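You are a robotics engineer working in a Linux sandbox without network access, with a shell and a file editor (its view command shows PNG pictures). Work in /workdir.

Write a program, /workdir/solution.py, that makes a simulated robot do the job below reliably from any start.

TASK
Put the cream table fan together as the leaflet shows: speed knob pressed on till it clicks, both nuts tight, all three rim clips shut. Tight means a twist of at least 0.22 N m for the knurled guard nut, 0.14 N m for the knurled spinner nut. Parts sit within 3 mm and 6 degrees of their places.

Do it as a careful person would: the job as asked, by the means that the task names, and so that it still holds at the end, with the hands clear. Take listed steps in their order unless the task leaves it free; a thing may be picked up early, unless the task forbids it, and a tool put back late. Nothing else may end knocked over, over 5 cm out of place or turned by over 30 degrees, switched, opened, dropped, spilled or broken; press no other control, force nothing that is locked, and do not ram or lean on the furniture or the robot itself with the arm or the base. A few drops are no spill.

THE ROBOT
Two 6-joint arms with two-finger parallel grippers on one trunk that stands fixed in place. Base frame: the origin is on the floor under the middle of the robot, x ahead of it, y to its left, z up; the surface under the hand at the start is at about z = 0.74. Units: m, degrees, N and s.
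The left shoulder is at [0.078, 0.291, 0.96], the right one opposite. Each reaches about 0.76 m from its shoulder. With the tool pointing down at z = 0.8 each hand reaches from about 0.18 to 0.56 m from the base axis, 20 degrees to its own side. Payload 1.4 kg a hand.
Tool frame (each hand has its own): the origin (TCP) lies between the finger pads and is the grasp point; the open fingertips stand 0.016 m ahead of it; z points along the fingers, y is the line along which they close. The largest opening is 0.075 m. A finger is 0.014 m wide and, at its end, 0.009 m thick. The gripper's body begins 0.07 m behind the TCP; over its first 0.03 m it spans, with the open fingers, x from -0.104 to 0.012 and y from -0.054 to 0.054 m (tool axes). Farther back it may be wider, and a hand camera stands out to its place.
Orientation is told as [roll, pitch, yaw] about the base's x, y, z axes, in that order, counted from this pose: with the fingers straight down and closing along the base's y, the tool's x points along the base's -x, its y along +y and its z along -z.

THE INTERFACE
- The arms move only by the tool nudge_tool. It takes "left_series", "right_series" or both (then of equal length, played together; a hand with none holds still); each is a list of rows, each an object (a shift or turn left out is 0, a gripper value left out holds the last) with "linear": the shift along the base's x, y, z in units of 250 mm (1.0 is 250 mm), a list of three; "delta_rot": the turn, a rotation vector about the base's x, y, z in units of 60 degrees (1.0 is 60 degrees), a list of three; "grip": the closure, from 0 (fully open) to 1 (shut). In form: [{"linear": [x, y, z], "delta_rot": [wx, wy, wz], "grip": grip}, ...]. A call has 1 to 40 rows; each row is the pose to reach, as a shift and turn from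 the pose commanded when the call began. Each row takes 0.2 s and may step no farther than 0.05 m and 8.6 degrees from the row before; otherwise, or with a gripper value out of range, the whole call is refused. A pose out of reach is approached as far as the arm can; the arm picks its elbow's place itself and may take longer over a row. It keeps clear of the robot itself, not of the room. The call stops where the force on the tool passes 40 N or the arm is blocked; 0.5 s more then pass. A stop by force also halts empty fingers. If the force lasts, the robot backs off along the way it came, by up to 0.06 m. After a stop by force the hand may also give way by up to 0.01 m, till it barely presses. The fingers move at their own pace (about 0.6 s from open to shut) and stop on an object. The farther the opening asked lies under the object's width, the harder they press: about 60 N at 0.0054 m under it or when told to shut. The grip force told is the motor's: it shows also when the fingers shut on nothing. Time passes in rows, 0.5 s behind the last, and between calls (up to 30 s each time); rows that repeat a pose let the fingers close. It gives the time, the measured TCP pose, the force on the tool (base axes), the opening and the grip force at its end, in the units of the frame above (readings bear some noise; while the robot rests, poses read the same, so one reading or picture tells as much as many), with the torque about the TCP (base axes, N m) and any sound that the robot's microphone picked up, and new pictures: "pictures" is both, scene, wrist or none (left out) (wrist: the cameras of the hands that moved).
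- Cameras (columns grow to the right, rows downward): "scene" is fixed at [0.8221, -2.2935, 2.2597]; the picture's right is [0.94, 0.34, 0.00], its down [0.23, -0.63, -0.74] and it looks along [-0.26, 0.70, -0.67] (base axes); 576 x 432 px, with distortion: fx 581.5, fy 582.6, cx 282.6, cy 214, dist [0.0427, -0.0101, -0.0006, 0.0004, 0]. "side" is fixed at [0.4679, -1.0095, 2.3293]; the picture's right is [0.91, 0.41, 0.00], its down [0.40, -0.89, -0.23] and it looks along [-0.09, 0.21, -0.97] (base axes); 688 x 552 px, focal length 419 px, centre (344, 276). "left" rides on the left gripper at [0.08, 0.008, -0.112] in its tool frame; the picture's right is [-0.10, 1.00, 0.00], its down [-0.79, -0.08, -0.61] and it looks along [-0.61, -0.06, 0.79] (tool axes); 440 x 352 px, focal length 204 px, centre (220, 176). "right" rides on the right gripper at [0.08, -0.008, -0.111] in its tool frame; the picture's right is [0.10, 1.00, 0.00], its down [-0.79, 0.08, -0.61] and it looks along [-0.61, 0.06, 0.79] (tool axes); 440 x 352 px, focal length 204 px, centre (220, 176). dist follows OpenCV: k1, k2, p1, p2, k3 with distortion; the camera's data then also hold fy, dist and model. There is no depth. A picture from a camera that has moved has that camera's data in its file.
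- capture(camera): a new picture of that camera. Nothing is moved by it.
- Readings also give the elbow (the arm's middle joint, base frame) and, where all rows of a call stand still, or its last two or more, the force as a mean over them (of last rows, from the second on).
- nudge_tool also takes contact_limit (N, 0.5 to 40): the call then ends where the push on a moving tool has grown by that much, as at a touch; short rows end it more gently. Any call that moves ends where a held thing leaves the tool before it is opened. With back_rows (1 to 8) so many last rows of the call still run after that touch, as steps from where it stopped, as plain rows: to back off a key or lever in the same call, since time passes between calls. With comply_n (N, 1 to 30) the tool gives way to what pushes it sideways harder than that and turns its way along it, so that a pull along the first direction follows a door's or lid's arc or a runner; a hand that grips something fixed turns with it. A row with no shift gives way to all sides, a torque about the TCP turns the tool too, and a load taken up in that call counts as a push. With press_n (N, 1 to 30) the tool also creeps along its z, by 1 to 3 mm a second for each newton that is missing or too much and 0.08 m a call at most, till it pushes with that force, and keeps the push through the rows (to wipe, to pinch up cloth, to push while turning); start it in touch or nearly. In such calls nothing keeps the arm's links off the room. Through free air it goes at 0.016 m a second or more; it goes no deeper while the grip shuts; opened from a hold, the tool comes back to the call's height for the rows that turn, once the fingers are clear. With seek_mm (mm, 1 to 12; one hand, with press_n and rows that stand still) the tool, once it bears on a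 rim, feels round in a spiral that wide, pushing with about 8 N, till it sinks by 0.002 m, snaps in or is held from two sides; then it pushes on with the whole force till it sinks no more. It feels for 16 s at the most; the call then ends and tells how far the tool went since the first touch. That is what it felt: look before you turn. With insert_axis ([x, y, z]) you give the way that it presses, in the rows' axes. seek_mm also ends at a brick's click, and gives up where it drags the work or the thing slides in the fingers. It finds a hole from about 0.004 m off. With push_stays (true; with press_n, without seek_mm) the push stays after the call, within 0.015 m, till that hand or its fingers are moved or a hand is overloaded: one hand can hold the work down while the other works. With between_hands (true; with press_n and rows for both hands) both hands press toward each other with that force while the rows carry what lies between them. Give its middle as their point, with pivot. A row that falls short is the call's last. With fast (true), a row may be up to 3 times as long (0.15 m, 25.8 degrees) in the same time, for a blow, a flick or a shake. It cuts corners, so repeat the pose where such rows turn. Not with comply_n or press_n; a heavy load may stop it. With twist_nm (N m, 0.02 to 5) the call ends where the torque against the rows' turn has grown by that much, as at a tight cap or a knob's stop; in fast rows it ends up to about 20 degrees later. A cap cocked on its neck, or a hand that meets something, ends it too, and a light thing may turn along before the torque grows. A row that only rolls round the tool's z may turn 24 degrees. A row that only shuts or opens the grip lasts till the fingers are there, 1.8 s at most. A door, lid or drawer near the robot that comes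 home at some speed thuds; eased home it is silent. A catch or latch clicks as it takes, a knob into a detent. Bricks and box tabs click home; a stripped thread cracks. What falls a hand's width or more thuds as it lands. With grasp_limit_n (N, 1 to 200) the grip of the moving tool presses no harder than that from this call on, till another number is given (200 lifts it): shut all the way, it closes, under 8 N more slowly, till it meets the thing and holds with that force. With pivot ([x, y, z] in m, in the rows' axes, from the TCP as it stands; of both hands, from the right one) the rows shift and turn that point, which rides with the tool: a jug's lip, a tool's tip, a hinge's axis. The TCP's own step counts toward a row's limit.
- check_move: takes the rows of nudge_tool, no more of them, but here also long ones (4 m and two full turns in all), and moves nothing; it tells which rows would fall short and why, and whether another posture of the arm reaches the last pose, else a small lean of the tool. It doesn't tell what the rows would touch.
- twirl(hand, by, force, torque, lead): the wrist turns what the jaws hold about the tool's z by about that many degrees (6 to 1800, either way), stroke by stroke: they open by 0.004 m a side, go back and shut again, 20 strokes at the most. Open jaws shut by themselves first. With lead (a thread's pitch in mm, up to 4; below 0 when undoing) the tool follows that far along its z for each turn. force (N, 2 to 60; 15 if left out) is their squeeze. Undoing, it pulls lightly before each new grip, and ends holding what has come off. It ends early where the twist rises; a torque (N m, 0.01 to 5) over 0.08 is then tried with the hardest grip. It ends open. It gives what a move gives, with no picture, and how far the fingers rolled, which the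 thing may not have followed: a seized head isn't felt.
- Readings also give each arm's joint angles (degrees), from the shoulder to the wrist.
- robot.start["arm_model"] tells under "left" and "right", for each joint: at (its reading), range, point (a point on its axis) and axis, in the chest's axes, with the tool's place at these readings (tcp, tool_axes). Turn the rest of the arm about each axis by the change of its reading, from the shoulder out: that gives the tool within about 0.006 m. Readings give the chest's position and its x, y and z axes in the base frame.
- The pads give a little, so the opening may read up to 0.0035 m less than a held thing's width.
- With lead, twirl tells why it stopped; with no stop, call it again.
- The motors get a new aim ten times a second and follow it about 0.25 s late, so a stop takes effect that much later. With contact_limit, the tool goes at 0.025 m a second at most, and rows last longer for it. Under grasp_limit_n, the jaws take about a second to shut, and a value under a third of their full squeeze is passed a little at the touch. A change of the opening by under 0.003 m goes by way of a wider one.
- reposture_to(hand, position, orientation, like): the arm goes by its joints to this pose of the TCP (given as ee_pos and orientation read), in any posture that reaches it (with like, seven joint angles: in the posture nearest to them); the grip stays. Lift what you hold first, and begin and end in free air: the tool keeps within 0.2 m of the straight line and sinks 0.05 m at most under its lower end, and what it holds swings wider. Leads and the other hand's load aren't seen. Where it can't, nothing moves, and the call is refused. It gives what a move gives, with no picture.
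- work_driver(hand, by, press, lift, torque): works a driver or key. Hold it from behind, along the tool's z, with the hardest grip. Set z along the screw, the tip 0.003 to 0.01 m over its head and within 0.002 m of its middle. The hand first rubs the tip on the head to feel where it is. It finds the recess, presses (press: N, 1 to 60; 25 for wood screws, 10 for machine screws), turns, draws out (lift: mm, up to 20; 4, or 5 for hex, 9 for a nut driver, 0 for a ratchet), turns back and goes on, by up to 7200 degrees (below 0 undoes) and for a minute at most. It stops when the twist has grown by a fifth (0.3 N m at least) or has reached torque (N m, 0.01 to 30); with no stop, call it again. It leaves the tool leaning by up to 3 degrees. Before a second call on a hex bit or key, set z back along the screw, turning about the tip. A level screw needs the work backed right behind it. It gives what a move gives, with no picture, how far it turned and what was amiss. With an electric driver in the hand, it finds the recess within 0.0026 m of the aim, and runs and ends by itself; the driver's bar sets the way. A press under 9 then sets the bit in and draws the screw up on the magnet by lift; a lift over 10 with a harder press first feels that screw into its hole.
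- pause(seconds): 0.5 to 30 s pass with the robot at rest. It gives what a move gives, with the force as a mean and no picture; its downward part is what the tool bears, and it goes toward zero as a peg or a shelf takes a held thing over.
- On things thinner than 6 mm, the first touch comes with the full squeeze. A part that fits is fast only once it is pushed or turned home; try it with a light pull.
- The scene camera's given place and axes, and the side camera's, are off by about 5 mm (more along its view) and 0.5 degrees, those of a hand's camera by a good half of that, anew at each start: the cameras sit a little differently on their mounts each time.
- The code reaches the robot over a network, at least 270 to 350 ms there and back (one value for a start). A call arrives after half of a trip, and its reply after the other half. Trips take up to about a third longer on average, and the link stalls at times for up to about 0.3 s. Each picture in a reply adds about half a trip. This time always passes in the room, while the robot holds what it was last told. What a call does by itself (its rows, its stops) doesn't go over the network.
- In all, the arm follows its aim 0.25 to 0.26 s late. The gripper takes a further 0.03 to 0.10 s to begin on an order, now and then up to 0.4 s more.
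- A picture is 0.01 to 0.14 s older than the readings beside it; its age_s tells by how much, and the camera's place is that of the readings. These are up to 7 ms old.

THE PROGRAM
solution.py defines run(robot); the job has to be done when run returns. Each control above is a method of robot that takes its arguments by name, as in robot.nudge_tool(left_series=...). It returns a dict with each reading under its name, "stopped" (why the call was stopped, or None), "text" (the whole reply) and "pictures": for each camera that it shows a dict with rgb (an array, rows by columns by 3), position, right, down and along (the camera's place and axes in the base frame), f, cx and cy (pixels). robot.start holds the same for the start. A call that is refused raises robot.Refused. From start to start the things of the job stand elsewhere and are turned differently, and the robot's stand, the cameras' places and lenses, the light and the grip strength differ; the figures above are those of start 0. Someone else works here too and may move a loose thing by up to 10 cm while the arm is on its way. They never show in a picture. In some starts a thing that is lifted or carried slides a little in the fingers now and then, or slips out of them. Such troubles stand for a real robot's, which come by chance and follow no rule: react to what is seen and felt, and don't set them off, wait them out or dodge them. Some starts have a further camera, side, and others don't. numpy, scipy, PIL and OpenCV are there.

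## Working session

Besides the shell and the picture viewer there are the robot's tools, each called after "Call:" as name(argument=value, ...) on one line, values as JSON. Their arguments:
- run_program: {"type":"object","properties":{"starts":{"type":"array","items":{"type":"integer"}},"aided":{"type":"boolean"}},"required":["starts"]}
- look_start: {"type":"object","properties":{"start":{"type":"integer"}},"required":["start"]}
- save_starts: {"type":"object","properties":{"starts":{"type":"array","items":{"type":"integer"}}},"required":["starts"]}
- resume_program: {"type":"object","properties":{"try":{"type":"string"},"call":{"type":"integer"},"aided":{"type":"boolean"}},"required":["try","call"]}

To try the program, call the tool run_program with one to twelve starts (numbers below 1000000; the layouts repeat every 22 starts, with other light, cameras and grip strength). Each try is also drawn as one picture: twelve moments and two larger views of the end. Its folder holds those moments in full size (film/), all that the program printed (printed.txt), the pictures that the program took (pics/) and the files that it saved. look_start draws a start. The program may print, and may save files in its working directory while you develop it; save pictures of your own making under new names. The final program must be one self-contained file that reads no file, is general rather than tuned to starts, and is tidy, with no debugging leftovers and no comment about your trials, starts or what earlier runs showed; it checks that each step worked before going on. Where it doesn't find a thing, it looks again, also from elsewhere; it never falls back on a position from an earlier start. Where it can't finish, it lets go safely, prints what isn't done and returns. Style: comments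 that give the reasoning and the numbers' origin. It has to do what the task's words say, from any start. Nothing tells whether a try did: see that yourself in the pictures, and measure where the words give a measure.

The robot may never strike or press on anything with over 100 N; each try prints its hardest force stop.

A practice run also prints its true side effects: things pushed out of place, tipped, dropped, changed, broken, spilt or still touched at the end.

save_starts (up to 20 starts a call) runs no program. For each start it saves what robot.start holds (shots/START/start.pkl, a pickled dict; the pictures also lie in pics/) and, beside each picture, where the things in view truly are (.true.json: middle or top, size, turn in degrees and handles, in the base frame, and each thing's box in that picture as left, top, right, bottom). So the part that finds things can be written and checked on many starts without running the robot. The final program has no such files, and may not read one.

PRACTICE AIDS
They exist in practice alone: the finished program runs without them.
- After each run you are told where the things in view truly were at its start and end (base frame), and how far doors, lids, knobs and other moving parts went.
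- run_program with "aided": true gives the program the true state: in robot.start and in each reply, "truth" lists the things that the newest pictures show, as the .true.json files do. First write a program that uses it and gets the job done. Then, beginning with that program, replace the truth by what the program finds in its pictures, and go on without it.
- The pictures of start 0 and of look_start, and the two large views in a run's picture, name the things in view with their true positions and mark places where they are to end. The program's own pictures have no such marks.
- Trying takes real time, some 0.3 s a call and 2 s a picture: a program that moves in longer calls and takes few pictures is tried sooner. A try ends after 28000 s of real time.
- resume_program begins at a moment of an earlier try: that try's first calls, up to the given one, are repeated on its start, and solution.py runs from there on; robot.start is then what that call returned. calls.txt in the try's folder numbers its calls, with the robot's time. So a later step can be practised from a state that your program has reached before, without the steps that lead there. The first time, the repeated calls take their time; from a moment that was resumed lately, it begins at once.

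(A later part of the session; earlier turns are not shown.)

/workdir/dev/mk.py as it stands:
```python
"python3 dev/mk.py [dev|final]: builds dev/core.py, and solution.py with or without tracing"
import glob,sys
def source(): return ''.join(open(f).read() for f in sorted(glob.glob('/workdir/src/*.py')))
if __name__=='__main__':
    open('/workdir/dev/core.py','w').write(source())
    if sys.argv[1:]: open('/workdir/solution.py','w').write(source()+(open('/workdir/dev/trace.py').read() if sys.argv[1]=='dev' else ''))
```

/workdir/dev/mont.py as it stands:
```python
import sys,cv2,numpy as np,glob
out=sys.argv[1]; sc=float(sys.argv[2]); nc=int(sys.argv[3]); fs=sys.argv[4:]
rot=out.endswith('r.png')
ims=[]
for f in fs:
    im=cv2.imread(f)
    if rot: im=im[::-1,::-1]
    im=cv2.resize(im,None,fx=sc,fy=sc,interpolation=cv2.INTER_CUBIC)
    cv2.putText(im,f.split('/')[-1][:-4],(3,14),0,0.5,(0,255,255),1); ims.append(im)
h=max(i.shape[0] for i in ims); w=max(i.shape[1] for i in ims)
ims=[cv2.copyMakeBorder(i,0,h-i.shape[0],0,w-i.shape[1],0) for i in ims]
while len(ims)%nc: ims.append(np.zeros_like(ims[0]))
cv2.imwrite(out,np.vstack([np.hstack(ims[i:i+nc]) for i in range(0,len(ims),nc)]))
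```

```bash
cd /workdir; python3 dev/mk.py final; wc -l solution.py; awk 'length>120' solution.py | wc -l; grep -n -i "open(\|pickle\|truth\|debug\|trial\|start [0-9]\|run 0\|TODO\|layout" solution.py; sed -n 1,112p solution.py; cp -r src dev/old/src_047
```

```text
2814 solution.py
0
168:    """One arm: its readings, and the errors that separate them from the truth."""
344:# The readings lie degrees off the truth, mostly by constant errors of the joints' zeros.
"""Put the cream table fan together as its leaflet shows.

The leaflet's order is: speed knob, rear guard, guard nut, propeller, spinner nut, front guard, rim clips.

1. Both hands look round. Their pictures calibrate the arms, whose readings are degrees off, and show the fan,
   its parts and whatever else stands on the bench.
2. Each part is picked up with a grasp that also works at its seat; one that lies badly is first moved nearer.
3. Over the seat, both hands' cameras line the part up with the fan before it is let down.
4. Each step is checked: the knob by its click, the nuts by their twist and height, the rest by pictures. After a
   failure the hands are cleared, what has strayed is sought again, and the step is repeated.

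Lengths are in m. A pose is a pair of a point and a matrix of axes, in the base frame unless told otherwise.
"""

from functools import lru_cache
from itertools import product

import cv2
import numpy as np
from scipy import ndimage, sparse
from scipy.spatial import cKDTree
from scipy.spatial.distance import cdist
from scipy.spatial.transform import Rotation

HANDS = ("left", "right")
UP = np.array([0.0, 0.0, 1.0])
TABLE = 0.74                        # height of the bench, from the task
DOWN = np.diag([-1.0, 1.0, -1.0])   # tool axes at orientation [0, 0, 0]
OPEN = 0.075                        # widest opening of the fingers
REAL_JOINTS = [0, 1, 3, 4, 5, 6]    # the readings list a third joint that does not move


class Trouble(Exception):
    """A step that cannot be done."""


# ---------------------------------------------------------------- geometry

def norm(v):
    return np.linalg.norm(v, axis=-1)


def unit(v):
    return np.asarray(v) / np.maximum(norm(v), 1e-12)[..., None]


def turn(rotvec):
    """Rotation matrices of rotation vectors (radians)."""
    rotvec = np.asarray(rotvec, float)
    return Rotation.from_rotvec(rotvec.reshape(-1, 3)).as_matrix().reshape(rotvec.shape + (3,))


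def rotvec(R):
    return Rotation.from_matrix(np.reshape(R, (-1, 3, 3))).as_rotvec().reshape(np.shape(R)[:-1])


def about(axis, degrees):
    return turn(np.radians(degrees)[..., None] * np.asarray(axis, float))


def spin(degrees):
    return about(UP, np.asarray(degrees, float))


def inverse(R):
    return np.swapaxes(R, -1, -2)


def apply(R, v):
    return np.einsum("...ij,...j->...i", R, v)


def wrap(degrees, period=360.0):
    return (degrees + period / 2) % period - period / 2


def bearing(v):
    v = np.asarray(v)
    return np.degrees(np.arctan2(v[..., 1], v[..., 0]))


def heading(degrees):
    a = np.radians(degrees)
    return np.stack([np.cos(a), np.sin(a), np.zeros_like(a)], -1)


def angle_about(axis, u, v):
    """Signed angle (radians) that takes u to v round the axis."""
    return np.arctan2(np.cross(u, v) @ axis, (u * v).sum(-1) - (u @ axis) * (v @ axis))


def relative(frame, pose):
    """A pose, told in a frame."""
    return frame[1].T @ (pose[0] - frame[0]), frame[1].T @ pose[1]


def compose(frame, pose):
    return frame[0] + apply(frame[1], pose[0]), frame[1] @ pose[1]


def raised(pose, height):
    return pose[0] + height * UP, pose[1]


def grid(*axes):
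    """All combinations of the axes' values, as one flat array for each axis."""
    return [values.ravel() for values in np.meshgrid(*axes, indexing="ij")]


def tool(azimuth, lean, roll=0.0):
    """Tool axes: fingers leaning from straight down towards an azimuth, then rolled."""
    return spin(azimuth) @ about([0, -1, 0], np.asarray(lean, float)) @ DOWN @ spin(roll)
```

Call:
run_program(starts=[339,340,341,342,343,344,345,346,347,348,349,350])

```text
start 339: the program ran to its end; ended at 1657 s after 660 calls; force stops 0; side effects: none; picture: runs/048_start339/film.png
truly, at the start (base frame, m): cream table fan middle [0.472, -0.11, 0.841], turned -48.0 degrees; rear guard middle [0.616, -0.252, 0.757], turned -47.0 degrees; blue propeller middle [0.736, -0.099, 0.753], turned 19.0 degrees; front guard middle [0.354, 0.04, 0.768], turned -37.0 degrees; speed knob middle [0.641, 0.082, 0.749], turned -30.0 degrees; knurled guard nut middle [0.471, 0.143, 0.747], turned -168.0 degrees; knurled spinner nut middle [0.509, 0.221, 0.749], turned -82.0 degrees; red test lead middle [0.217, 0.171, 0.742]; red plug middle [0.324, 0.25, 0.746], turned -45.0 degrees; left rim clip middle [0.252, 0.053, 0.748], turned to 110.0 degrees (shut 0.0, open 110.0); red plug middle [0.295, 0.278, 0.746], turned -45.0 degrees; back rim clip middle [0.417, 0.122, 0.748], turned to 110.0 degrees (shut 0.0, open 110.0); yellow plug middle [0.267, 0.306, 0.746], turned -45.0 degrees; yellow test lead middle [0.16, 0.228, 0.742]; yellow plug middle [0.239, 0.335, 0.746], turned -45.0 degrees; red plug middle [0.21, 0.363, 0.746], turned -45.0 degrees
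truly, at the end (base frame, m): cream table fan middle [0.471, -0.109, 0.841], turned -49.0 degrees; rear guard middle [0.494, -0.089, 0.907], turned -48.0 degrees; blue propeller middle [0.499, -0.091, 0.922], turned 20.0 degrees; front guard middle [0.494, -0.09, 0.949], turned -48.0 degrees; speed knob middle [0.42, -0.154, 0.773], turned -49.0 degrees; knurled guard nut middle [0.494, -0.09, 0.899], turned 175.0 degrees; knurled spinner nut middle [0.494, -0.09, 0.945], turned -112.0 degrees; right rim clip middle [0.512, -0.183, 0.919], turned to 0.2 degrees (shut 0.0, open 110.0); yellow test lead middle [0.16, 0.228, 0.742]; left rim clip middle [0.404, -0.06, 0.919], turned to 0.0 degrees (shut 0.0, open 110.0); red test lead middle [0.217, 0.171, 0.742]
truly, parts that move: left rim clip turns from 0 (shut) to 110 (open) degrees: 110 at the start, -0 to 110 on the way, 0 at the end; back rim clip turns from 0 (shut) to 110 (open) degrees: 110 at the start, -0 to 110 on the way, -0 at the end; right rim clip turns from 0 (shut) to 110 (open) degrees: 110 at the start, 0.2 to 110 on the way, 0.2 at the end
The fan is put together.

start 340: the program ran to its end; ended at 2203 s after 850 calls; force stops 0; side effects: none; picture: runs/048_start340/film.png
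truly, at the start (base frame, m): cream table fan middle [0.504, -0.042, 0.841], turned 140.0 degrees; rear guard middle [0.64, -0.206, 0.757], turned 116.0 degrees; blue propeller middle [0.726, 0.003, 0.753], turned -46.0 degrees; front guard middle [0.317, 0.109, 0.768], turned -40.0 degrees; speed knob middle [0.399, 0.263, 0.749], turned 145.0 degrees; knurled guard nut middle [0.592, 0.076, 0.747], turned -34.0 degrees; knurled spinner nut middle [0.482, 0.169, 0.749], turned 146.0 degrees; left rim clip middle [0.215, 0.128, 0.748], turned to 110.0 degrees (shut 0.0, open 110.0); back rim clip middle [0.384, 0.188, 0.748], turned to 110.0 degrees (shut 0.0, open 110.0); red test lead middle [0.217, 0.242, 0.742]; red plug middle [0.324, 0.321, 0.746], turned -45.0 degrees; red plug middle [0.295, 0.349, 0.746], turned -45.0 degrees; right rim clip middle [0.352, 0.012, 0.748], turned to 110.0 degrees (shut 0.0, open 110.0); yellow test lead middle [0.16, 0.299, 0.742]; yellow plug middle [0.267, 0.377, 0.746], turned -45.0 degrees; yellow plug middle [0.239, 0.405, 0.746], turned -45.0 degrees
truly, at the end (base frame, m): cream table fan middle [0.504, -0.042, 0.841], turned 140.0 degrees; rear guard middle [0.485, -0.065, 0.907], turned 142.0 degrees; blue propeller middle [0.482, -0.069, 0.922], turned -88.0 degrees; front guard middle [0.485, -0.065, 0.949], turned -100.0 degrees; speed knob middle [0.548, 0.01, 0.773], turned 25.0 degrees; knurled guard nut middle [0.485, -0.065, 0.899], turned 36.0 degrees; knurled spinner nut middle [0.485, -0.065, 0.945], turned -157.0 degrees; yellow plug middle [0.267, 0.377, 0.746], turned -45.0 degrees; red plug middle [0.295, 0.349, 0.746], turned -45.0 degrees; yellow plug middle [0.239, 0.405, 0.746], turned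 -45.0 degrees; right rim clip middle [0.424, -0.137, 0.919], turned to 0.0 degrees (shut 0.0, open 110.0); red plug middle [0.324, 0.321, 0.746], turned -45.0 degrees; red plug middle [0.21, 0.434, 0.746], turned -45.0 degrees; yellow test lead middle [0.16, 0.299, 0.742]; red test lead middle [0.217, 0.242, 0.742]; left rim clip middle [0.453, 0.024, 0.919], turned to 0.0 degrees (shut 0.0, open 110.0)
truly, parts that move: left rim clip turns from 0 (shut) to 110 (open) degrees: 110 at the start, -0 to 110 on the way, 0 at the end; back rim clip turns from 0 (shut) to 110 (open) degrees: 110 at the start, -0 to 110 on the way, 0 at the end; right rim clip turns from 0 (shut) to 110 (open) degrees: 110 at the start, -0 to 110 on the way, 0 at the end
fit_guard_nut: the fan is not where it was
fit_front_guard: the fan is not where it was
fit_front_guard: the front guard is not where it was
fit_front_guard: the front guard is not to be seen
The fan is put together.

start 341: the program ran to its end; ended at 1801 s after 721 calls; force stops 0; side effects: none; picture: runs/048_start341/film.png
truly, at the start (base frame, m): cream table fan middle [0.444, -0.081, 0.841], turned -41.0 degrees; rear guard middle [0.566, -0.218, 0.757], turned -51.0 degrees; blue propeller middle [0.691, -0.051, 0.753], turned 5.0 degrees; front guard middle [0.296, 0.089, 0.768], turned -33.0 degrees; speed knob middle [0.354, 0.268, 0.749], turned -145.0 degrees; knurled guard nut middle [0.547, 0.166, 0.747], turned 8.0 degrees; knurled spinner nut middle [0.508, 0.114, 0.749], turned -47.0 degrees; back rim clip middle [0.352, 0.176, 0.748], turned to 110.0 degrees (shut 0.0, open 110.0); red plug middle [0.288, 0.285, 0.746], turned -45.0 degrees; red test lead middle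 [0.181, 0.207, 0.742]; left rim clip middle [0.193, 0.095, 0.748], turned to 110.0 degrees (shut 0.0, open 110.0); right rim clip middle [0.343, -0.003, 0.748], turned to 110.0 degrees (shut 0.0, open 110.0); red plug middle [0.26, 0.314, 0.746], turned -45.0 degrees; yellow plug middle [0.232, 0.342, 0.746], turned -45.0 degrees; yellow test lead middle [0.124, 0.263, 0.742]
truly, at the end (base frame, m): cream table fan middle [0.443, -0.08, 0.841], turned -42.0 degrees; rear guard middle [0.463, -0.057, 0.907], turned -42.0 degrees; blue propeller middle [0.465, -0.062, 0.922], turned -24.0 degrees; front guard middle [0.462, -0.059, 0.949], turned -42.0 degrees; speed knob middle [0.398, -0.131, 0.773], turned -164.0 degrees; knurled guard nut middle [0.463, -0.057, 0.899], turned 14.0 degrees; knurled spinner nut middle [0.463, -0.057, 0.945], turned 69.0 degrees; red plug middle [0.288, 0.285, 0.746], turned -45.0 degrees; right rim clip middle [0.492, -0.148, 0.919], turned to 0.0 degrees (shut 0.0, open 110.0); yellow test lead middle [0.124, 0.263, 0.742]; red test lead middle [0.181, 0.207, 0.742]; left rim clip middle [0.37, -0.039, 0.919], turned to 0.1 degrees (shut 0.0, open 110.0)
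truly, parts that move: back rim clip turns from 0 (shut) to 110 (open) degrees: 110 at the start, -0 to 110 on the way, -0 at the end; left rim clip turns from 0 (shut) to 110 (open) degrees: 110 at the start, 0.1 to 110 on the way, 0.1 at the end; right rim clip turns from 0 (shut) to 110 (open) degrees: 110 at the start, -0 to 110 on the way, 0 at the end
The fan is put together.

start 342: the program ran to its end; ended at 1917 s after 755 calls; force stops 0; side effects: none; picture: runs/048_start342/film.png
truly, at the start (base frame, m): cream table fan middle [0.484, -0.051, 0.841], turned -52.0 degrees; rear guard middle [0.614, -0.194, 0.757], turned -44.0 degrees; blue propeller middle [0.727, -0.016, 0.753], turned 5.0 degrees; front guard middle [0.338, 0.09, 0.768], turned -44.0 degrees; speed knob middle [0.572, 0.171, 0.749], turned -152.0 degrees; knurled guard nut middle [0.486, 0.205, 0.747], turned 147.0 degrees; knurled spinner nut middle [0.436, 0.302, 0.749], turned 76.0 degrees; red plug middle [0.182, 0.462, 0.746], turned -45.0 degrees; red plug middle [0.21, 0.434, 0.746], turned -45.0 degrees; black plug middle [0.154, 0.49, 0.746], turned -45.0 degrees; yellow plug middle [0.239, 0.405, 0.746], turned -45.0 degrees; black plug middle [0.126, 0.519, 0.746], turned -45.0 degrees; yellow plug middle [0.267, 0.377, 0.746], turned -45.0 degrees; red plug middle [0.097, 0.547, 0.746], turned -45.0 degrees; red plug middle [0.295, 0.349, 0.746], turned -45.0 degrees; red plug middle [0.069, 0.575, 0.746], turned -45.0 degrees
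truly, at the end (base frame, m): cream table fan middle [0.484, -0.051, 0.841], turned -52.0 degrees; rear guard middle [0.507, -0.032, 0.907], turned -51.0 degrees; blue propeller middle [0.511, -0.036, 0.922], turned -13.0 degrees; front guard middle [0.507, -0.032, 0.949], turned -54.0 degrees; speed knob middle [0.43, -0.093, 0.773], turned -172.0 degrees; knurled guard nut middle [0.507, -0.032, 0.899], turned -85.0 degrees; knurled spinner nut middle [0.507, -0.032, 0.945], turned 104.0 degrees; yellow plug middle [0.267, 0.377, 0.746], turned -45.0 degrees; yellow plug middle [0.239, 0.405, 0.746], turned -45.0 degrees; red plug middle [0.182, 0.462, 0.746], turned -45.0 degrees; yellow test lead middle [0.16, 0.299, 0.742]; black plug middle [0.154, 0.49, 0.746], turned -45.0 degrees; red test lead middle [0.217, 0.242, 0.742]; red test lead middle [0.104, 0.355, 0.742]; black plug middle [0.126, 0.519, 0.746], turned -45.0 degrees; right rim clip middle [0.516, -0.126, 0.919], turned to 0.1 degrees (shut 0.0, open 110.0)
truly, parts that move: back rim clip turns from 0 (shut) to 110 (open) degrees: 110 at the start, -0 to 110 on the way, -0 at the end; right rim clip turns from 0 (shut) to 110 (open) degrees: 110 at the start, 0.1 to 110 on the way, 0.1 at the end; left rim clip turns from 0 (shut) to 110 (open) degrees: 110 at the start, 0.1 to 110 on the way, 0.1 at the end
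fit_spinner: the spinner nut is not where it was
The fan is put together.

start 343: the program ran to its end; ended at 2127 s after 844 calls; force stops 0; side effects: none; picture: runs/048_start343/film.png
truly, at the start (base frame, m): cream table fan middle [0.513, -0.152, 0.841], turned -34.0 degrees; rear guard middle [0.648, -0.304, 0.757], turned -47.0 degrees; blue propeller middle [0.698, -0.062, 0.753], turned 138.0 degrees; front guard middle [0.41, 0.076, 0.768], turned -44.0 degrees; speed knob middle [0.496, 0.239, 0.749], turned -139.0 degrees; knurled guard nut middle [0.607, 0.013, 0.747], turned -55.0 degrees; knurled spinner nut middle [0.579, 0.125, 0.749], turned -149.0 degrees; left rim clip middle [0.31, 0.101, 0.748], turned to 110.0 degrees (shut 0.0, open 110.0); red test lead middle [0.252, 0.136, 0.742]; red plug middle [0.359, 0.214, 0.746], turned -45.0 degrees; red plug middle [0.331, 0.243, 0.746], turned -45.0 degrees; yellow plug middle [0.302, 0.271, 0.746], turned -45.0 degrees; yellow test lead middle [0.195, 0.193, 0.742]; yellow plug middle [0.274, 0.299, 0.746], turned -45.0 degrees; red plug middle [0.246, 0.328, 0.746], turned -45.0 degrees; red test lead middle [0.139, 0.249, 0.742]
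truly, at the end (base frame, m): cream table fan middle [0.512, -0.151, 0.841], turned -35.0 degrees; rear guard middle [0.529, -0.126, 0.907], turned -34.0 degrees; blue propeller middle [0.53, -0.121, 0.922], turned 126.0 degrees; front guard middle [0.529, -0.127, 0.949], turned -35.0 degrees; speed knob middle [0.473, -0.207, 0.773], turned 113.0 degrees; knurled guard nut middle [0.529, -0.126, 0.899], turned 1.0 degrees; knurled spinner nut middle [0.529, -0.126, 0.945], turned -109.0 degrees; red plug middle [0.246, 0.328, 0.746], turned -45.0 degrees; red plug middle [0.217, 0.356, 0.746], turned -45.0 degrees; yellow plug middle [0.274, 0.299, 0.746], turned -45.0 degrees; black plug middle [0.189, 0.384, 0.746], turned -45.0 degrees; left rim clip middle [0.435, -0.119, 0.919], turned to 0.0 degrees (shut 0.0, open 110.0); yellow plug middle [0.302, 0.271, 0.746], turned -45.0 degrees; black plug middle [0.161, 0.413, 0.746], turned -45.0 degrees; red plug middle [0.331, 0.243, 0.746], turned -45.0 degrees; red plug middle [0.359, 0.214, 0.746], turned -45.0 degrees
truly, parts that move: left rim clip turns from 0 (shut) to 110 (open) degrees: 110 at the start, -0 to 110 on the way, 0 at the end; back rim clip turns from 0 (shut) to 110 (open) degrees: 110 at the start, -0 to 110 on the way, 0 at the end; right rim clip turns from 0 (shut) to 110 (open) degrees: 110 at the start, 19 to 110 on the way, 19 at the end
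fit_knob: the speed knob is not where it was
fit_rear_guard: the rear guard has slipped out of the fingers
fit_rear_guard: the right hand was stopped in row 1 (right hand): the held thing left the tool; the commanded pose is now the measured one
The fan is put together.

start 344: the program ran to its end; ended at 1731 s after 664 calls; force stops 0; side effects: none; picture: runs/048_start344/film.png
truly, at the start (base frame, m): cream table fan middle [0.421, -0.08, 0.841], turned -47.0 degrees; rear guard middle [0.554, -0.196, 0.757], turned -47.0 degrees; blue propeller middle [0.691, -0.051, 0.753], turned 5.0 degrees; front guard middle [0.294, 0.073, 0.768], turned -48.0 degrees; speed knob middle [0.533, 0.03, 0.749], turned 38.0 degrees; knurled guard nut middle [0.538, 0.122, 0.747], turned -60.0 degrees; knurled spinner nut middle [0.454, 0.156, 0.749], turned -84.0 degrees; red plug middle [0.175, 0.398, 0.746], turned -45.0 degrees; yellow plug middle [0.203, 0.37, 0.746], turned -45.0 degrees; red plug middle [0.147, 0.427, 0.746], turned -45.0 degrees; right rim clip middle [0.316, -0.028, 0.748], turned to 110.0 degrees (shut 0.0, open 110.0); yellow plug middle [0.232, 0.342, 0.746], turned -45.0 degrees; red plug middle [0.26, 0.314, 0.746], turned -45.0 degrees; red plug middle [0.288, 0.285, 0.746], turned -45.0 degrees; yellow test lead middle [0.124, 0.263, 0.742]; red test lead middle [0.181, 0.207, 0.742]
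truly, at the end (base frame, m): cream table fan middle [0.421, -0.08, 0.841], turned -47.0 degrees; rear guard middle [0.442, -0.06, 0.907], turned -45.0 degrees; blue propeller middle [0.445, -0.064, 0.922], turned -18.0 degrees; front guard middle [0.442, -0.06, 0.949], turned -47.0 degrees; speed knob middle [0.371, -0.127, 0.773], turned 92.0 degrees; knurled guard nut middle [0.443, -0.06, 0.899], turned -108.0 degrees; knurled spinner nut middle [0.443, -0.06, 0.945], turned -13.0 degrees; right rim clip middle [0.464, -0.152, 0.919], turned to 0.0 degrees (shut 0.0, open 110.0); red test lead middle [0.181, 0.207, 0.742]
truly, parts that move: right rim clip turns from 0 (shut) to 110 (open) degrees: 110 at the start, -0 to 110 on the way, 0 at the end; back rim clip turns from 0 (shut) to 110 (open) degrees: 110 at the start, -0 to 110 on the way, -0 at the end; left rim clip turns from 0 (shut) to 110 (open) degrees: 110 at the start, -0 to 110 on the way, 0 at the end
The fan is put together.

start 345: the program ran to its end; ended at 1852 s after 719 calls; force stops 0; side effects: none; picture: runs/048_start345/film.png
truly, at the start (base frame, m): cream table fan middle [0.453, -0.055, 0.841], turned -40.0 degrees; rear guard middle [0.553, -0.207, 0.757], turned -44.0 degrees; blue propeller middle [0.691, -0.051, 0.753], turned 5.0 degrees; front guard middle [0.287, 0.096, 0.768], turned -57.0 degrees; speed knob middle [0.516, 0.126, 0.749], turned 110.0 degrees; knurled guard nut middle [0.485, 0.306, 0.747], turned -97.0 degrees; knurled spinner nut middle [0.475, 0.206, 0.749], turned 122.0 degrees; red plug middle [0.175, 0.398, 0.746], turned -45.0 degrees; yellow plug middle [0.203, 0.37, 0.746], turned -45.0 degrees; red plug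 middle [0.147, 0.427, 0.746], turned -45.0 degrees; right rim clip middle [0.292, -0.007, 0.748], turned to 110.0 degrees (shut 0.0, open 110.0); yellow plug middle [0.232, 0.342, 0.746], turned -45.0 degrees; red plug middle [0.26, 0.314, 0.746], turned -45.0 degrees; red plug middle [0.288, 0.285, 0.746], turned -45.0 degrees; yellow test lead middle [0.124, 0.263, 0.742]; red test lead middle [0.181, 0.207, 0.742]
truly, at the end (base frame, m): cream table fan middle [0.453, -0.054, 0.841], turned -41.0 degrees; rear guard middle [0.473, -0.032, 0.907], turned -40.0 degrees; blue propeller middle [0.47, -0.028, 0.922], turned 178.0 degrees; front guard middle [0.474, -0.032, 0.949], turned -41.0 degrees; speed knob middle [0.408, -0.105, 0.773], turned 119.0 degrees; knurled guard nut middle [0.473, -0.032, 0.899], turned -165.0 degrees; knurled spinner nut middle [0.473, -0.032, 0.945], turned -170.0 degrees; red test lead middle [0.181, 0.207, 0.742]; yellow test lead middle [0.124, 0.263, 0.742]; right rim clip middle [0.505, -0.121, 0.919], turned to 0.2 degrees (shut 0.0, open 110.0); back rim clip middle [0.536, 0.04, 0.919], turned to -0.0 degrees (shut 0.0, open 110.0)
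truly, parts that move: right rim clip turns from 0 (shut) to 110 (open) degrees: 110 at the start, 0.2 to 110 on the way, 0.2 at the end; left rim clip turns from 0 (shut) to 110 (open) degrees: 110 at the start, -0 to 110 on the way, 0 at the end; back rim clip turns from 0 (shut) to 110 (open) degrees: 110 at the start, -0 to 110 on the way, -0 at the end
fit_rear_guard: the rear guard is not where it was
The fan is put together.

start 346: the program ran to its end; ended at 1836 s after 722 calls; force stops 0; side effects: none; picture: runs/048_start346/film.png
truly, at the start (base frame, m): cream table fan middle [0.441, -0.065, 0.841], turned -43.0 degrees; rear guard middle [0.583, -0.234, 0.757], turned -41.0 degrees; blue propeller middle [0.691, -0.051, 0.753], turned 5.0 degrees; front guard middle [0.327, 0.102, 0.768], turned -45.0 degrees; speed knob middle [0.501, 0.115, 0.749], turned -78.0 degrees; knurled guard nut middle [0.517, 0.192, 0.747], turned 154.0 degrees; knurled spinner nut middle [0.549, 0.044, 0.749], turned -79.0 degrees; red plug middle [0.175, 0.398, 0.746], turned -45.0 degrees; yellow plug middle [0.203, 0.37, 0.746], turned -45.0 degrees; red plug middle [0.147, 0.427, 0.746], turned -45.0 degrees; yellow plug middle [0.232, 0.342, 0.746], turned -45.0 degrees; black plug middle [0.119, 0.455, 0.746], turned -45.0 degrees; red plug middle [0.26, 0.314, 0.746], turned -45.0 degrees; black plug middle [0.09, 0.483, 0.746], turned -45.0 degrees; red plug middle [0.288, 0.285, 0.746], turned -45.0 degrees; red plug middle [0.062, 0.512, 0.746], turned -45.0 degrees
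truly, at the end (base frame, m): cream table fan middle [0.44, -0.065, 0.841], turned -44.0 degrees; rear guard middle [0.46, -0.043, 0.907], turned -42.0 degrees; blue propeller middle [0.46, -0.049, 0.922], turned -54.0 degrees; front guard middle [0.461, -0.044, 0.949], turned -43.0 degrees; speed knob middle [0.393, -0.115, 0.773], turned 58.0 degrees; knurled guard nut middle [0.461, -0.044, 0.899], turned 103.0 degrees; knurled spinner nut middle [0.461, -0.044, 0.945], turned -1.0 degrees; black plug middle [0.119, 0.455, 0.746], turned -45.0 degrees; right rim clip middle [0.488, -0.134, 0.919], turned to 0.1 degrees (shut 0.0, open 110.0); yellow test lead middle [0.124, 0.263, 0.742]; red test lead middle [0.181, 0.207, 0.742]; black plug middle [0.09, 0.483, 0.746], turned -45.0 degrees; red plug middle [0.062, 0.512, 0.746], turned -45.0 degrees; black test lead middle [0.011, 0.376, 0.742]; red plug middle [0.034, 0.54, 0.746], turned -45.0 degrees; back rim clip middle [0.525, 0.025, 0.919], turned to -0.0 degrees (shut 0.0, open 110.0)
truly, parts that move: left rim clip turns from 0 (shut) to 110 (open) degrees: 110 at the start, -0 to 110 on the way, 0 at the end; back rim clip turns from 0 (shut) to 110 (open) degrees: 110 at the start, -0 to 110 on the way, -0 at the end; right rim clip turns from 0 (shut) to 110 (open) degrees: 110 at the start, 0.1 to 110 on the way, 0.1 at the end
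fit_knob: the speed knob is not where it was
The fan is put together.

start 347: the program ran to its end; ended at 2045 s after 816 calls; force stops 0; side effects: none; picture: runs/048_start347/film.png
truly, at the start (base frame, m): cream table fan middle [0.523, -0.164, 0.841], turned -47.0 degrees; rear guard middle [0.674, -0.29, 0.757], turned -44.0 degrees; blue propeller middle [0.673, -0.026, 0.753], turned -47.0 degrees; front guard middle [0.403, 0.017, 0.768], turned -36.0 degrees; speed knob middle [0.431, 0.192, 0.749], turned -147.0 degrees; knurled guard nut middle [0.51, 0.181, 0.747], turned 150.0 degrees; knurled spinner nut middle [0.593, 0.075, 0.749], turned 173.0 degrees; red test lead middle [0.252, 0.136, 0.742]; red plug middle [0.359, 0.214, 0.746], turned -45.0 degrees; red plug middle [0.331, 0.243, 0.746], turned -45.0 degrees; left rim clip middle [0.3, 0.028, 0.748], turned to 110.0 degrees (shut 0.0, open 110.0); yellow plug middle [0.302, 0.271, 0.746], turned -45.0 degrees; yellow test lead middle [0.195, 0.193, 0.742]; yellow plug middle [0.274, 0.299, 0.746], turned -45.0 degrees; back rim clip middle [0.464, 0.101, 0.748], turned to 110.0 degrees (shut 0.0, open 110.0); red plug middle [0.246, 0.328, 0.746], turned -45.0 degrees
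truly, at the end (base frame, m): cream table fan middle [0.523, -0.163, 0.841], turned -47.0 degrees; rear guard middle [0.545, -0.143, 0.907], turned -47.0 degrees; blue propeller middle [0.542, -0.146, 0.922], turned -94.0 degrees; front guard middle [0.546, -0.143, 0.949], turned -47.0 degrees; speed knob middle [0.473, -0.209, 0.773], turned -175.0 degrees; knurled guard nut middle [0.545, -0.143, 0.899], turned -106.0 degrees; knurled spinner nut middle [0.545, -0.143, 0.945], turned -134.0 degrees; left rim clip middle [0.456, -0.115, 0.919], turned to -0.0 degrees (shut 0.0, open 110.0); red plug middle [0.359, 0.214, 0.746], turned -45.0 degrees; yellow test lead middle [0.195, 0.193, 0.742]; red test lead middle [0.252, 0.136, 0.742]
truly, parts that move: left rim clip turns from 0 (shut) to 110 (open) degrees: 110 at the start, -0 to 110 on the way, -0 at the end; back rim clip turns from 0 (shut) to 110 (open) degrees: 110 at the start, -0 to 110 on the way, 0.2 at the end; right rim clip turns from 0 (shut) to 110 (open) degrees: 110 at the start, -0 to 110 on the way, 0 at the end
fit_propeller: the fingers do not get round the propeller
fit_propeller: the fingers do not get round the propeller
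The fan is put together.

start 348: the program ran to its end; ended at 1956 s after 743 calls; force stops 0; side effects: none; picture: runs/048_start348/film.png
truly, at the start (base frame, m): cream table fan middle [0.514, -0.169, 0.841], turned -41.0 degrees; rear guard middle [0.653, -0.283, 0.757], turned -45.0 degrees; blue propeller middle [0.762, -0.122, 0.753], turned 5.0 degrees; front guard middle [0.379, -0.024, 0.768], turned -39.0 degrees; speed knob middle [0.612, 0.017, 0.749], turned 176.0 degrees; knurled guard nut middle [0.534, 0.145, 0.747], turned 175.0 degrees; knurled spinner nut middle [0.532, 0.036, 0.749], turned 40.0 degrees; red plug middle [0.217, 0.356, 0.746], turned -45.0 degrees; black plug middle [0.189, 0.384, 0.746], turned -45.0 degrees; red plug middle [0.246, 0.328, 0.746], turned -45.0 degrees; yellow plug middle [0.274, 0.299, 0.746], turned -45.0 degrees; right rim clip middle [0.416, -0.12, 0.748], turned to 110.0 degrees (shut 0.0, open 110.0); left rim clip middle [0.276, -0.007, 0.748], turned to 110.0 degrees (shut 0.0, open 110.0); yellow plug middle [0.302, 0.271, 0.746], turned -45.0 degrees; red plug middle [0.331, 0.243, 0.746], turned -45.0 degrees; red plug middle [0.359, 0.214, 0.746], turned -45.0 degrees
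truly, at the end (base frame, m): cream table fan middle [0.514, -0.169, 0.841], turned -41.0 degrees; rear guard middle [0.533, -0.146, 0.907], turned -41.0 degrees; blue propeller middle [0.534, -0.151, 0.922], turned -49.0 degrees; front guard middle [0.533, -0.147, 0.949], turned -41.0 degrees; speed knob middle [0.469, -0.22, 0.773], turned 164.0 degrees; knurled guard nut middle [0.534, -0.146, 0.899], turned -76.0 degrees; knurled spinner nut middle [0.534, -0.146, 0.945], turned 166.0 degrees; red plug middle [0.246, 0.328, 0.746], turned -45.0 degrees; red plug middle [0.217, 0.356, 0.746], turned -45.0 degrees; yellow plug middle [0.274, 0.299, 0.746], turned -45.0 degrees; black plug middle [0.189, 0.384, 0.746], turned -45.0 degrees; yellow plug middle [0.302, 0.271, 0.746], turned -45.0 degrees; black plug middle [0.161, 0.413, 0.746], turned -45.0 degrees; left rim clip middle [0.437, -0.129, 0.919], turned to 20.3 degrees (shut 0.0, open 110.0); red plug middle [0.331, 0.243, 0.746], turned -45.0 degrees; right rim clip middle [0.564, -0.236, 0.919], turned to 0.0 degrees (shut 0.0, open 110.0)
truly, parts that move: right rim clip turns from 0 (shut) to 110 (open) degrees: 110 at the start, 0 to 110 on the way, 0 at the end; left rim clip turns from 0 (shut) to 110 (open) degrees: 110 at the start, 20.3 to 110 on the way, 20.3 at the end; back rim clip turns from 0 (shut) to 110 (open) degrees: 110 at the start, -0 to 110 on the way, -0 at the end
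The fan is put together.

start 349: the program ran to its end; ended at 1764 s after 688 calls; force stops 0; side effects: none; picture: runs/048_start349/film.png
truly, at the start (base frame, m): cream table fan middle [0.442, -0.075, 0.841], turned -53.0 degrees; rear guard middle [0.57, -0.223, 0.757], turned -45.0 degrees; blue propeller middle [0.641, 0.001, 0.753], turned 44.0 degrees; front guard middle [0.288, 0.078, 0.768], turned -49.0 degrees; speed knob middle [0.477, 0.2, 0.749], turned 117.0 degrees; knurled guard nut middle [0.515, 0.156, 0.747], turned 38.0 degrees; knurled spinner nut middle [0.414, 0.173, 0.749], turned -78.0 degrees; right rim clip middle [0.308, -0.024, 0.748], turned to 110.0 degrees (shut 0.0, open 110.0); red plug middle [0.175, 0.398, 0.746], turned -45.0 degrees; red plug middle [0.147, 0.427, 0.746], turned -45.0 degrees; yellow plug middle [0.203, 0.37, 0.746], turned -45.0 degrees; yellow plug middle [0.232, 0.342, 0.746], turned -45.0 degrees; red plug middle [0.26, 0.314, 0.746], turned -45.0 degrees; red plug middle [0.288, 0.285, 0.746], turned -45.0 degrees; left rim clip middle [0.19, 0.112, 0.748], turned to 110.0 degrees (shut 0.0, open 110.0); yellow test lead middle [0.124, 0.263, 0.742]
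truly, at the end (base frame, m): cream table fan middle [0.442, -0.075, 0.841], turned -53.0 degrees; rear guard middle [0.466, -0.057, 0.907], turned -52.0 degrees; blue propeller middle [0.471, -0.06, 0.922], turned 15.0 degrees; front guard middle [0.466, -0.057, 0.949], turned -53.0 degrees; speed knob middle [0.388, -0.116, 0.773], turned 155.0 degrees; knurled guard nut middle [0.466, -0.058, 0.899], turned -54.0 degrees; knurled spinner nut middle [0.466, -0.058, 0.945], turned -29.0 degrees; right rim clip middle [0.477, -0.151, 0.919], turned to 0.0 degrees (shut 0.0, open 110.0); red test lead middle [0.181, 0.207, 0.742]; yellow test lead middle [0.124, 0.263, 0.742]; left rim clip middle [0.38, -0.02, 0.919], turned to 0.1 degrees (shut 0.0, open 110.0)
truly, parts that move: right rim clip turns from 0 (shut) to 110 (open) degrees: 110 at the start, -0 to 110 on the way, 0 at the end; left rim clip turns from 0 (shut) to 110 (open) degrees: 110 at the start, 0.1 to 110 on the way, 0.1 at the end; back rim clip turns from 0 (shut) to 110 (open) degrees: 110 at the start, -0 to 110 on the way, 0 at the end
The fan is put together.

start 350: the program ran to its end; ended at 2472 s after 977 calls; force stops 0; side effects: none; picture: runs/048_start350/film.png
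truly, at the start (base frame, m): cream table fan middle [0.484, -0.139, 0.841], turned -39.0 degrees; rear guard middle [0.61, -0.28, 0.757], turned -139.0 degrees; blue propeller middle [0.727, -0.087, 0.753], turned 5.0 degrees; front guard middle [0.376, 0.093, 0.768], turned -45.0 degrees; speed knob middle [0.492, 0.198, 0.749], turned -55.0 degrees; knurled guard nut middle [0.64, 0.049, 0.747], turned -178.0 degrees; knurled spinner nut middle [0.532, 0.018, 0.749], turned -76.0 degrees; red plug middle [0.182, 0.391, 0.746], turned -45.0 degrees; red plug middle [0.21, 0.363, 0.746], turned -45.0 degrees; yellow plug middle [0.239, 0.335, 0.746], turned -45.0 degrees; yellow plug middle [0.267, 0.306, 0.746], turned -45.0 degrees; red plug middle [0.295, 0.278, 0.746], turned -45.0 degrees; right rim clip middle [0.403, -0.007, 0.748], turned to 110.0 degrees (shut 0.0, open 110.0); red plug middle [0.324, 0.25, 0.746], turned -45.0 degrees; red test lead middle [0.104, 0.284, 0.742]; yellow test lead middle [0.16, 0.228, 0.742]
truly, at the end (base frame, m): cream table fan middle [0.484, -0.138, 0.841], turned -40.0 degrees; rear guard middle [0.502, -0.115, 0.907], turned -40.0 degrees; blue propeller middle [0.498, -0.117, 0.922], turned -110.0 degrees; front guard middle [0.503, -0.115, 0.949], turned -41.0 degrees; speed knob middle [0.44, -0.19, 0.773], turned 24.0 degrees; knurled guard nut middle [0.503, -0.115, 0.899], turned 174.0 degrees; knurled spinner nut middle [0.503, -0.115, 0.945], turned 46.0 degrees; yellow plug middle [0.267, 0.306, 0.746], turned -45.0 degrees; red plug middle [0.295, 0.278, 0.746], turned -45.0 degrees; left rim clip middle [0.41, -0.097, 0.919], turned to 0.1 degrees (shut 0.0, open 110.0); red plug middle [0.324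, 0.25, 0.746], turned -45.0 degrees; yellow test lead middle [0.16, 0.228, 0.742]; red test lead middle [0.217, 0.171, 0.742]; back rim clip middle [0.564, -0.043, 0.919], turned to -0.0 degrees (shut 0.0, open 110.0)
truly, parts that move: right rim clip turns from 0 (shut) to 110 (open) degrees: 110 at the start, -0 to 110 on the way, 0 at the end; left rim clip turns from 0 (shut) to 110 (open) degrees: 110 at the start, 0.1 to 110 on the way, 0.1 at the end; back rim clip turns from 0 (shut) to 110 (open) degrees: 110 at the start, -0 to 110 on the way, -0 at the end
fit_rear_guard: the rear guard has slipped out of the fingers
fit_rear_guard: the rear guard has slipped out of the fingers
fit_spinner: the spinner nut has slipped out of the fingers
fit_spinner: the left hand was stopped in row 1 (left hand): the held thing left the tool; the commanded pose is now the measured one
The fan is put together.
```

```bash
cd /workdir; ls runs/048_start348/pics | tail -30 | tr '\n' ' '; ls runs/048_start348; tail -5 runs/048_start348/calls.txt | cut -c1-200; f=$(ls runs/048_start348/pics/*.png | tail -10); python3 dev/mont.py pics/a.png 1 3 $(ls runs/048_start348/pics/*.png | tail -9); cat $(ls runs/048_start348/pics/*.json | tail -1)
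```

```text
713_left.json 713_left.png 716_left.json 716_left.png 720_left.json 720_left.png 725_right.json 725_right.png 730_right.json 730_right.png 735_right.json 735_right.png 739_right.json 739_right.png 754_right.json 754_right.png 771_left.json 771_left.png 785_left.json 785_left.png 789_left.json 789_left.png 794_left.json 794_left.png 797_right.json 797_right.png 800_right.json 800_right.png 804_right.json 804_right.png calls.txt
film
film.png
pics
printed.txt
solution.py
739 1947.7 s nudge_tool
740 1948.8 s nudge_tool
741 1949.2 s capture
742 1951.8 s nudge_tool
743 1955.6 s nudge_tool
{"position": [0.4289, -0.0165, 1.0126], "right": [0.4376, 0.8808, 0.1806], "down": [0.0795, -0.2379, 0.968], "along": [0.8956, -0.4093, -0.1741], "f": 203.7, "cx": 220.0, "cy": 176.0, "age_s": 0.042}
```

View /workdir/pics/a.png

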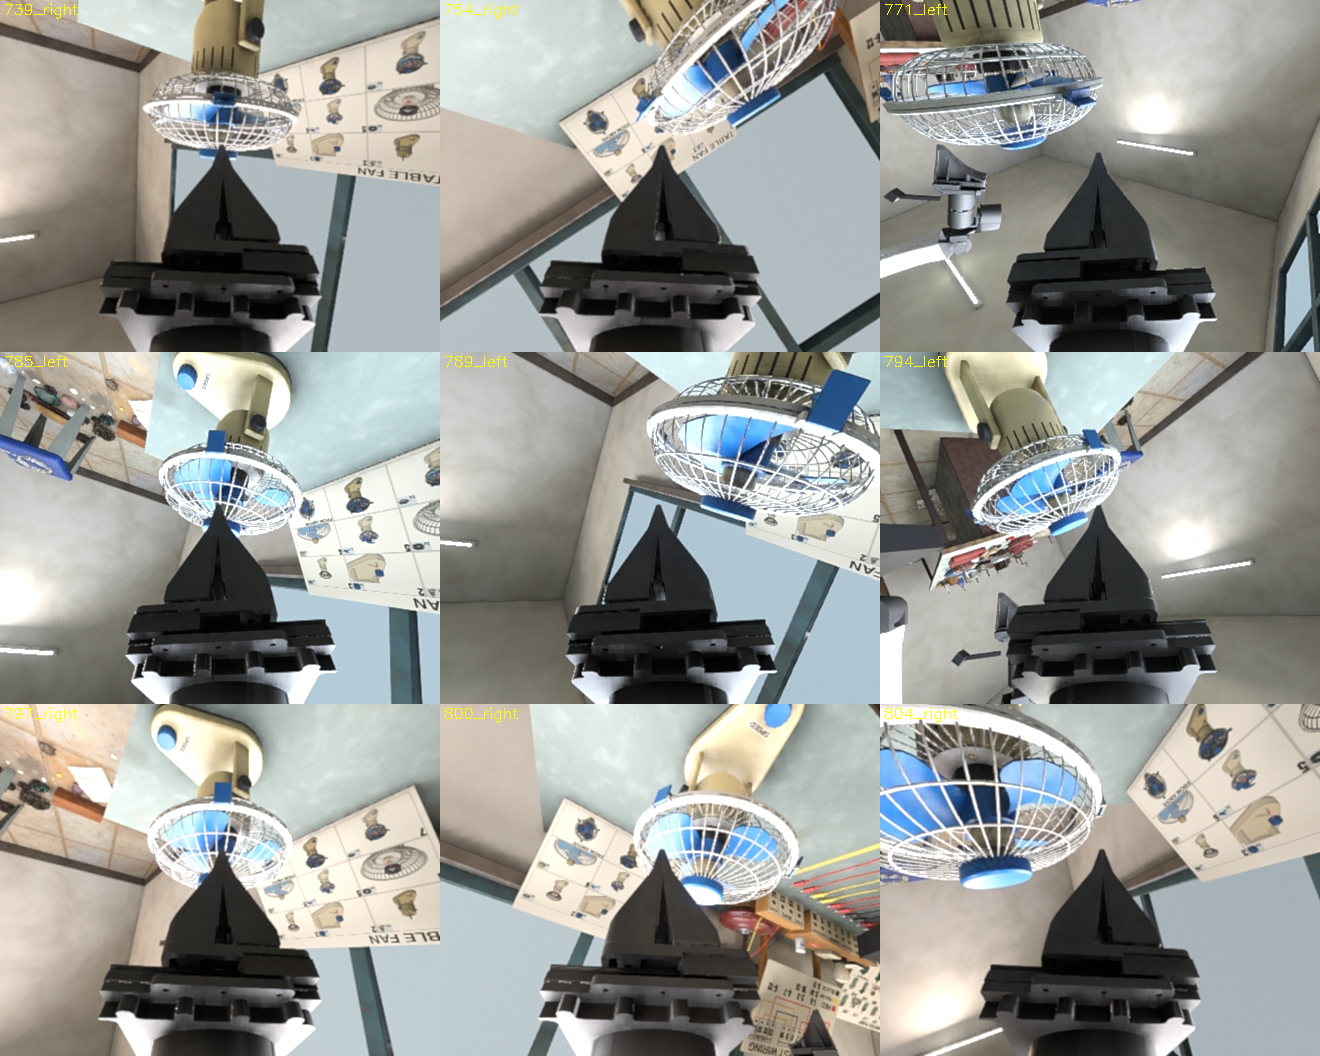

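```bash
cd /workdir; ls; ls src dev; wc -l src/*.py; grep -n "def \|^[A-Z_]* *=" src/i_build.py
```

```text
dev
pics
runs
shots
solution.py
src
start0
dev:
__pycache__
again.py
all22.txt
cal
cal.py
calposes.pkl
carve.py
clips.py
core.py
core0.py
crop.py
drops.py
dry.py
dry2.py
dry3.py
ed.py
elbow.py
exp.py
exp_fric.py
fitkin.py
fore.py
fric.py
gym.py
harness.py
kin.py
lag.py
lib.py
loc.py
lost.py
maps.py
meas.py
mk.py
mont.py
offline.py
old
ov.py
pic.py
precal.py
rd.py
rect.py
sfm.py
slides.py
src_028
st.py
state
steps.py
stock.py
sup.py
survey.py
surveys
sv.py
sway.py
t1.py
t10.py
t2.py
t3.py
t4.py
t5.py
t6.py
t7.py
t8.py
t9.py
top.py
tr.sh
trace.py
tru.py
truth.py

src:
a_base.py
b_calib.py
c_move.py
d_fit.py
d_tint.py
d_unknown.py
e_shapes.py
f_plan.py
g_find.py
h_carry.py
i_build.py
   340 src/a_base.py
   193 src/b_calib.py
   212 src/c_move.py
   177 src/d_fit.py
    78 src/d_tint.py
    76 src/d_unknown.py
   196 src/e_shapes.py
   222 src/f_plan.py
   328 src/g_find.py
   425 src/h_carry.py
   567 src/i_build.py
  2814 total
8:PROPELLER_CLEAR = SHAFT_TOP - PROPELLER_SEAT[2] + 0.016
9:FRONT_CLEAR = SPINNER_SEAT[2] + 0.019 - FRONT_SEAT[2] + 0.012     # over the spinner nut
19:    def seat_ease(self, part, seat, lift):
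25:    def both_views(self, arm, watched):
28:    def offset(self, part, seat):
33:    def over(self, part, seat, height):
37:    def bring(self, arm, seat, clear, gap):
53:    def track_both(self, arm, watched):
58:    def align(self, arm, seat, height, watched):
72:    def pushing(self, push):
76:    def lower(self, arm, seat, entry):
94:    def feel_in(self, arm, pose, lead):
101:    def lift_off(self, arm, place, height):
112:    def leave(self, arm, width=None):
118:    def seated(self, part, seat, views, proud=0.0):
128:    def put_on(self, part, place, period, clear, entry, proud=0.0):
150:    def fit_knob(self):
180:    def fit_rear_guard(self):
185:    def later(self, question):
189:    def ends(self, part):
195:    def shift(self, part, taken=lambda spot: False):
199:        def worth(pose):
204:    def make_room(self, part, worth, reach):
213:    def fetch(self, part, ends, period):
215:        def worth(pose):
231:    def propeller_marks(self):
238:        def worth(spot, turns=(-1, 0, 1)):      # a drag may turn it a little
248:    def draw_propeller_near(self):
260:    def look_ahead(self):
271:    def fit_propeller(self):
278:    def fit_guard_nut(self):
281:    def fit_spinner(self):
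284:    def stroke_ease(self, nut, place):
294:    def swing(self, arm, degrees, **options):
300:    def start_nut(self, arm, seat, top, stroke, clear):
312:    def regrip(self, arm, nut, row, azimuth, force, lead):
329:    def measure_nut(self, arm, nut, place):
337:    def screw_on(self, nut, place, top, tight):
383:    def fit_front_guard(self):
386:    def clip_views(self):
407:    def is_shut(self, clip, views):
412:    def turn_front(self, degrees):
432:    def square_front(self):
442:    def on_arc(self, clip, R, angle, radius=ARC):
447:    def pusher(self, arm, clip):
468:    def push_clip(self, clip, last):
484:    def shut_clips(self):
498:    def clear_hands(self):
520:    def recover(self, thing):
530:    def persist(self, step, tries=9):
549:def run(robot):
```

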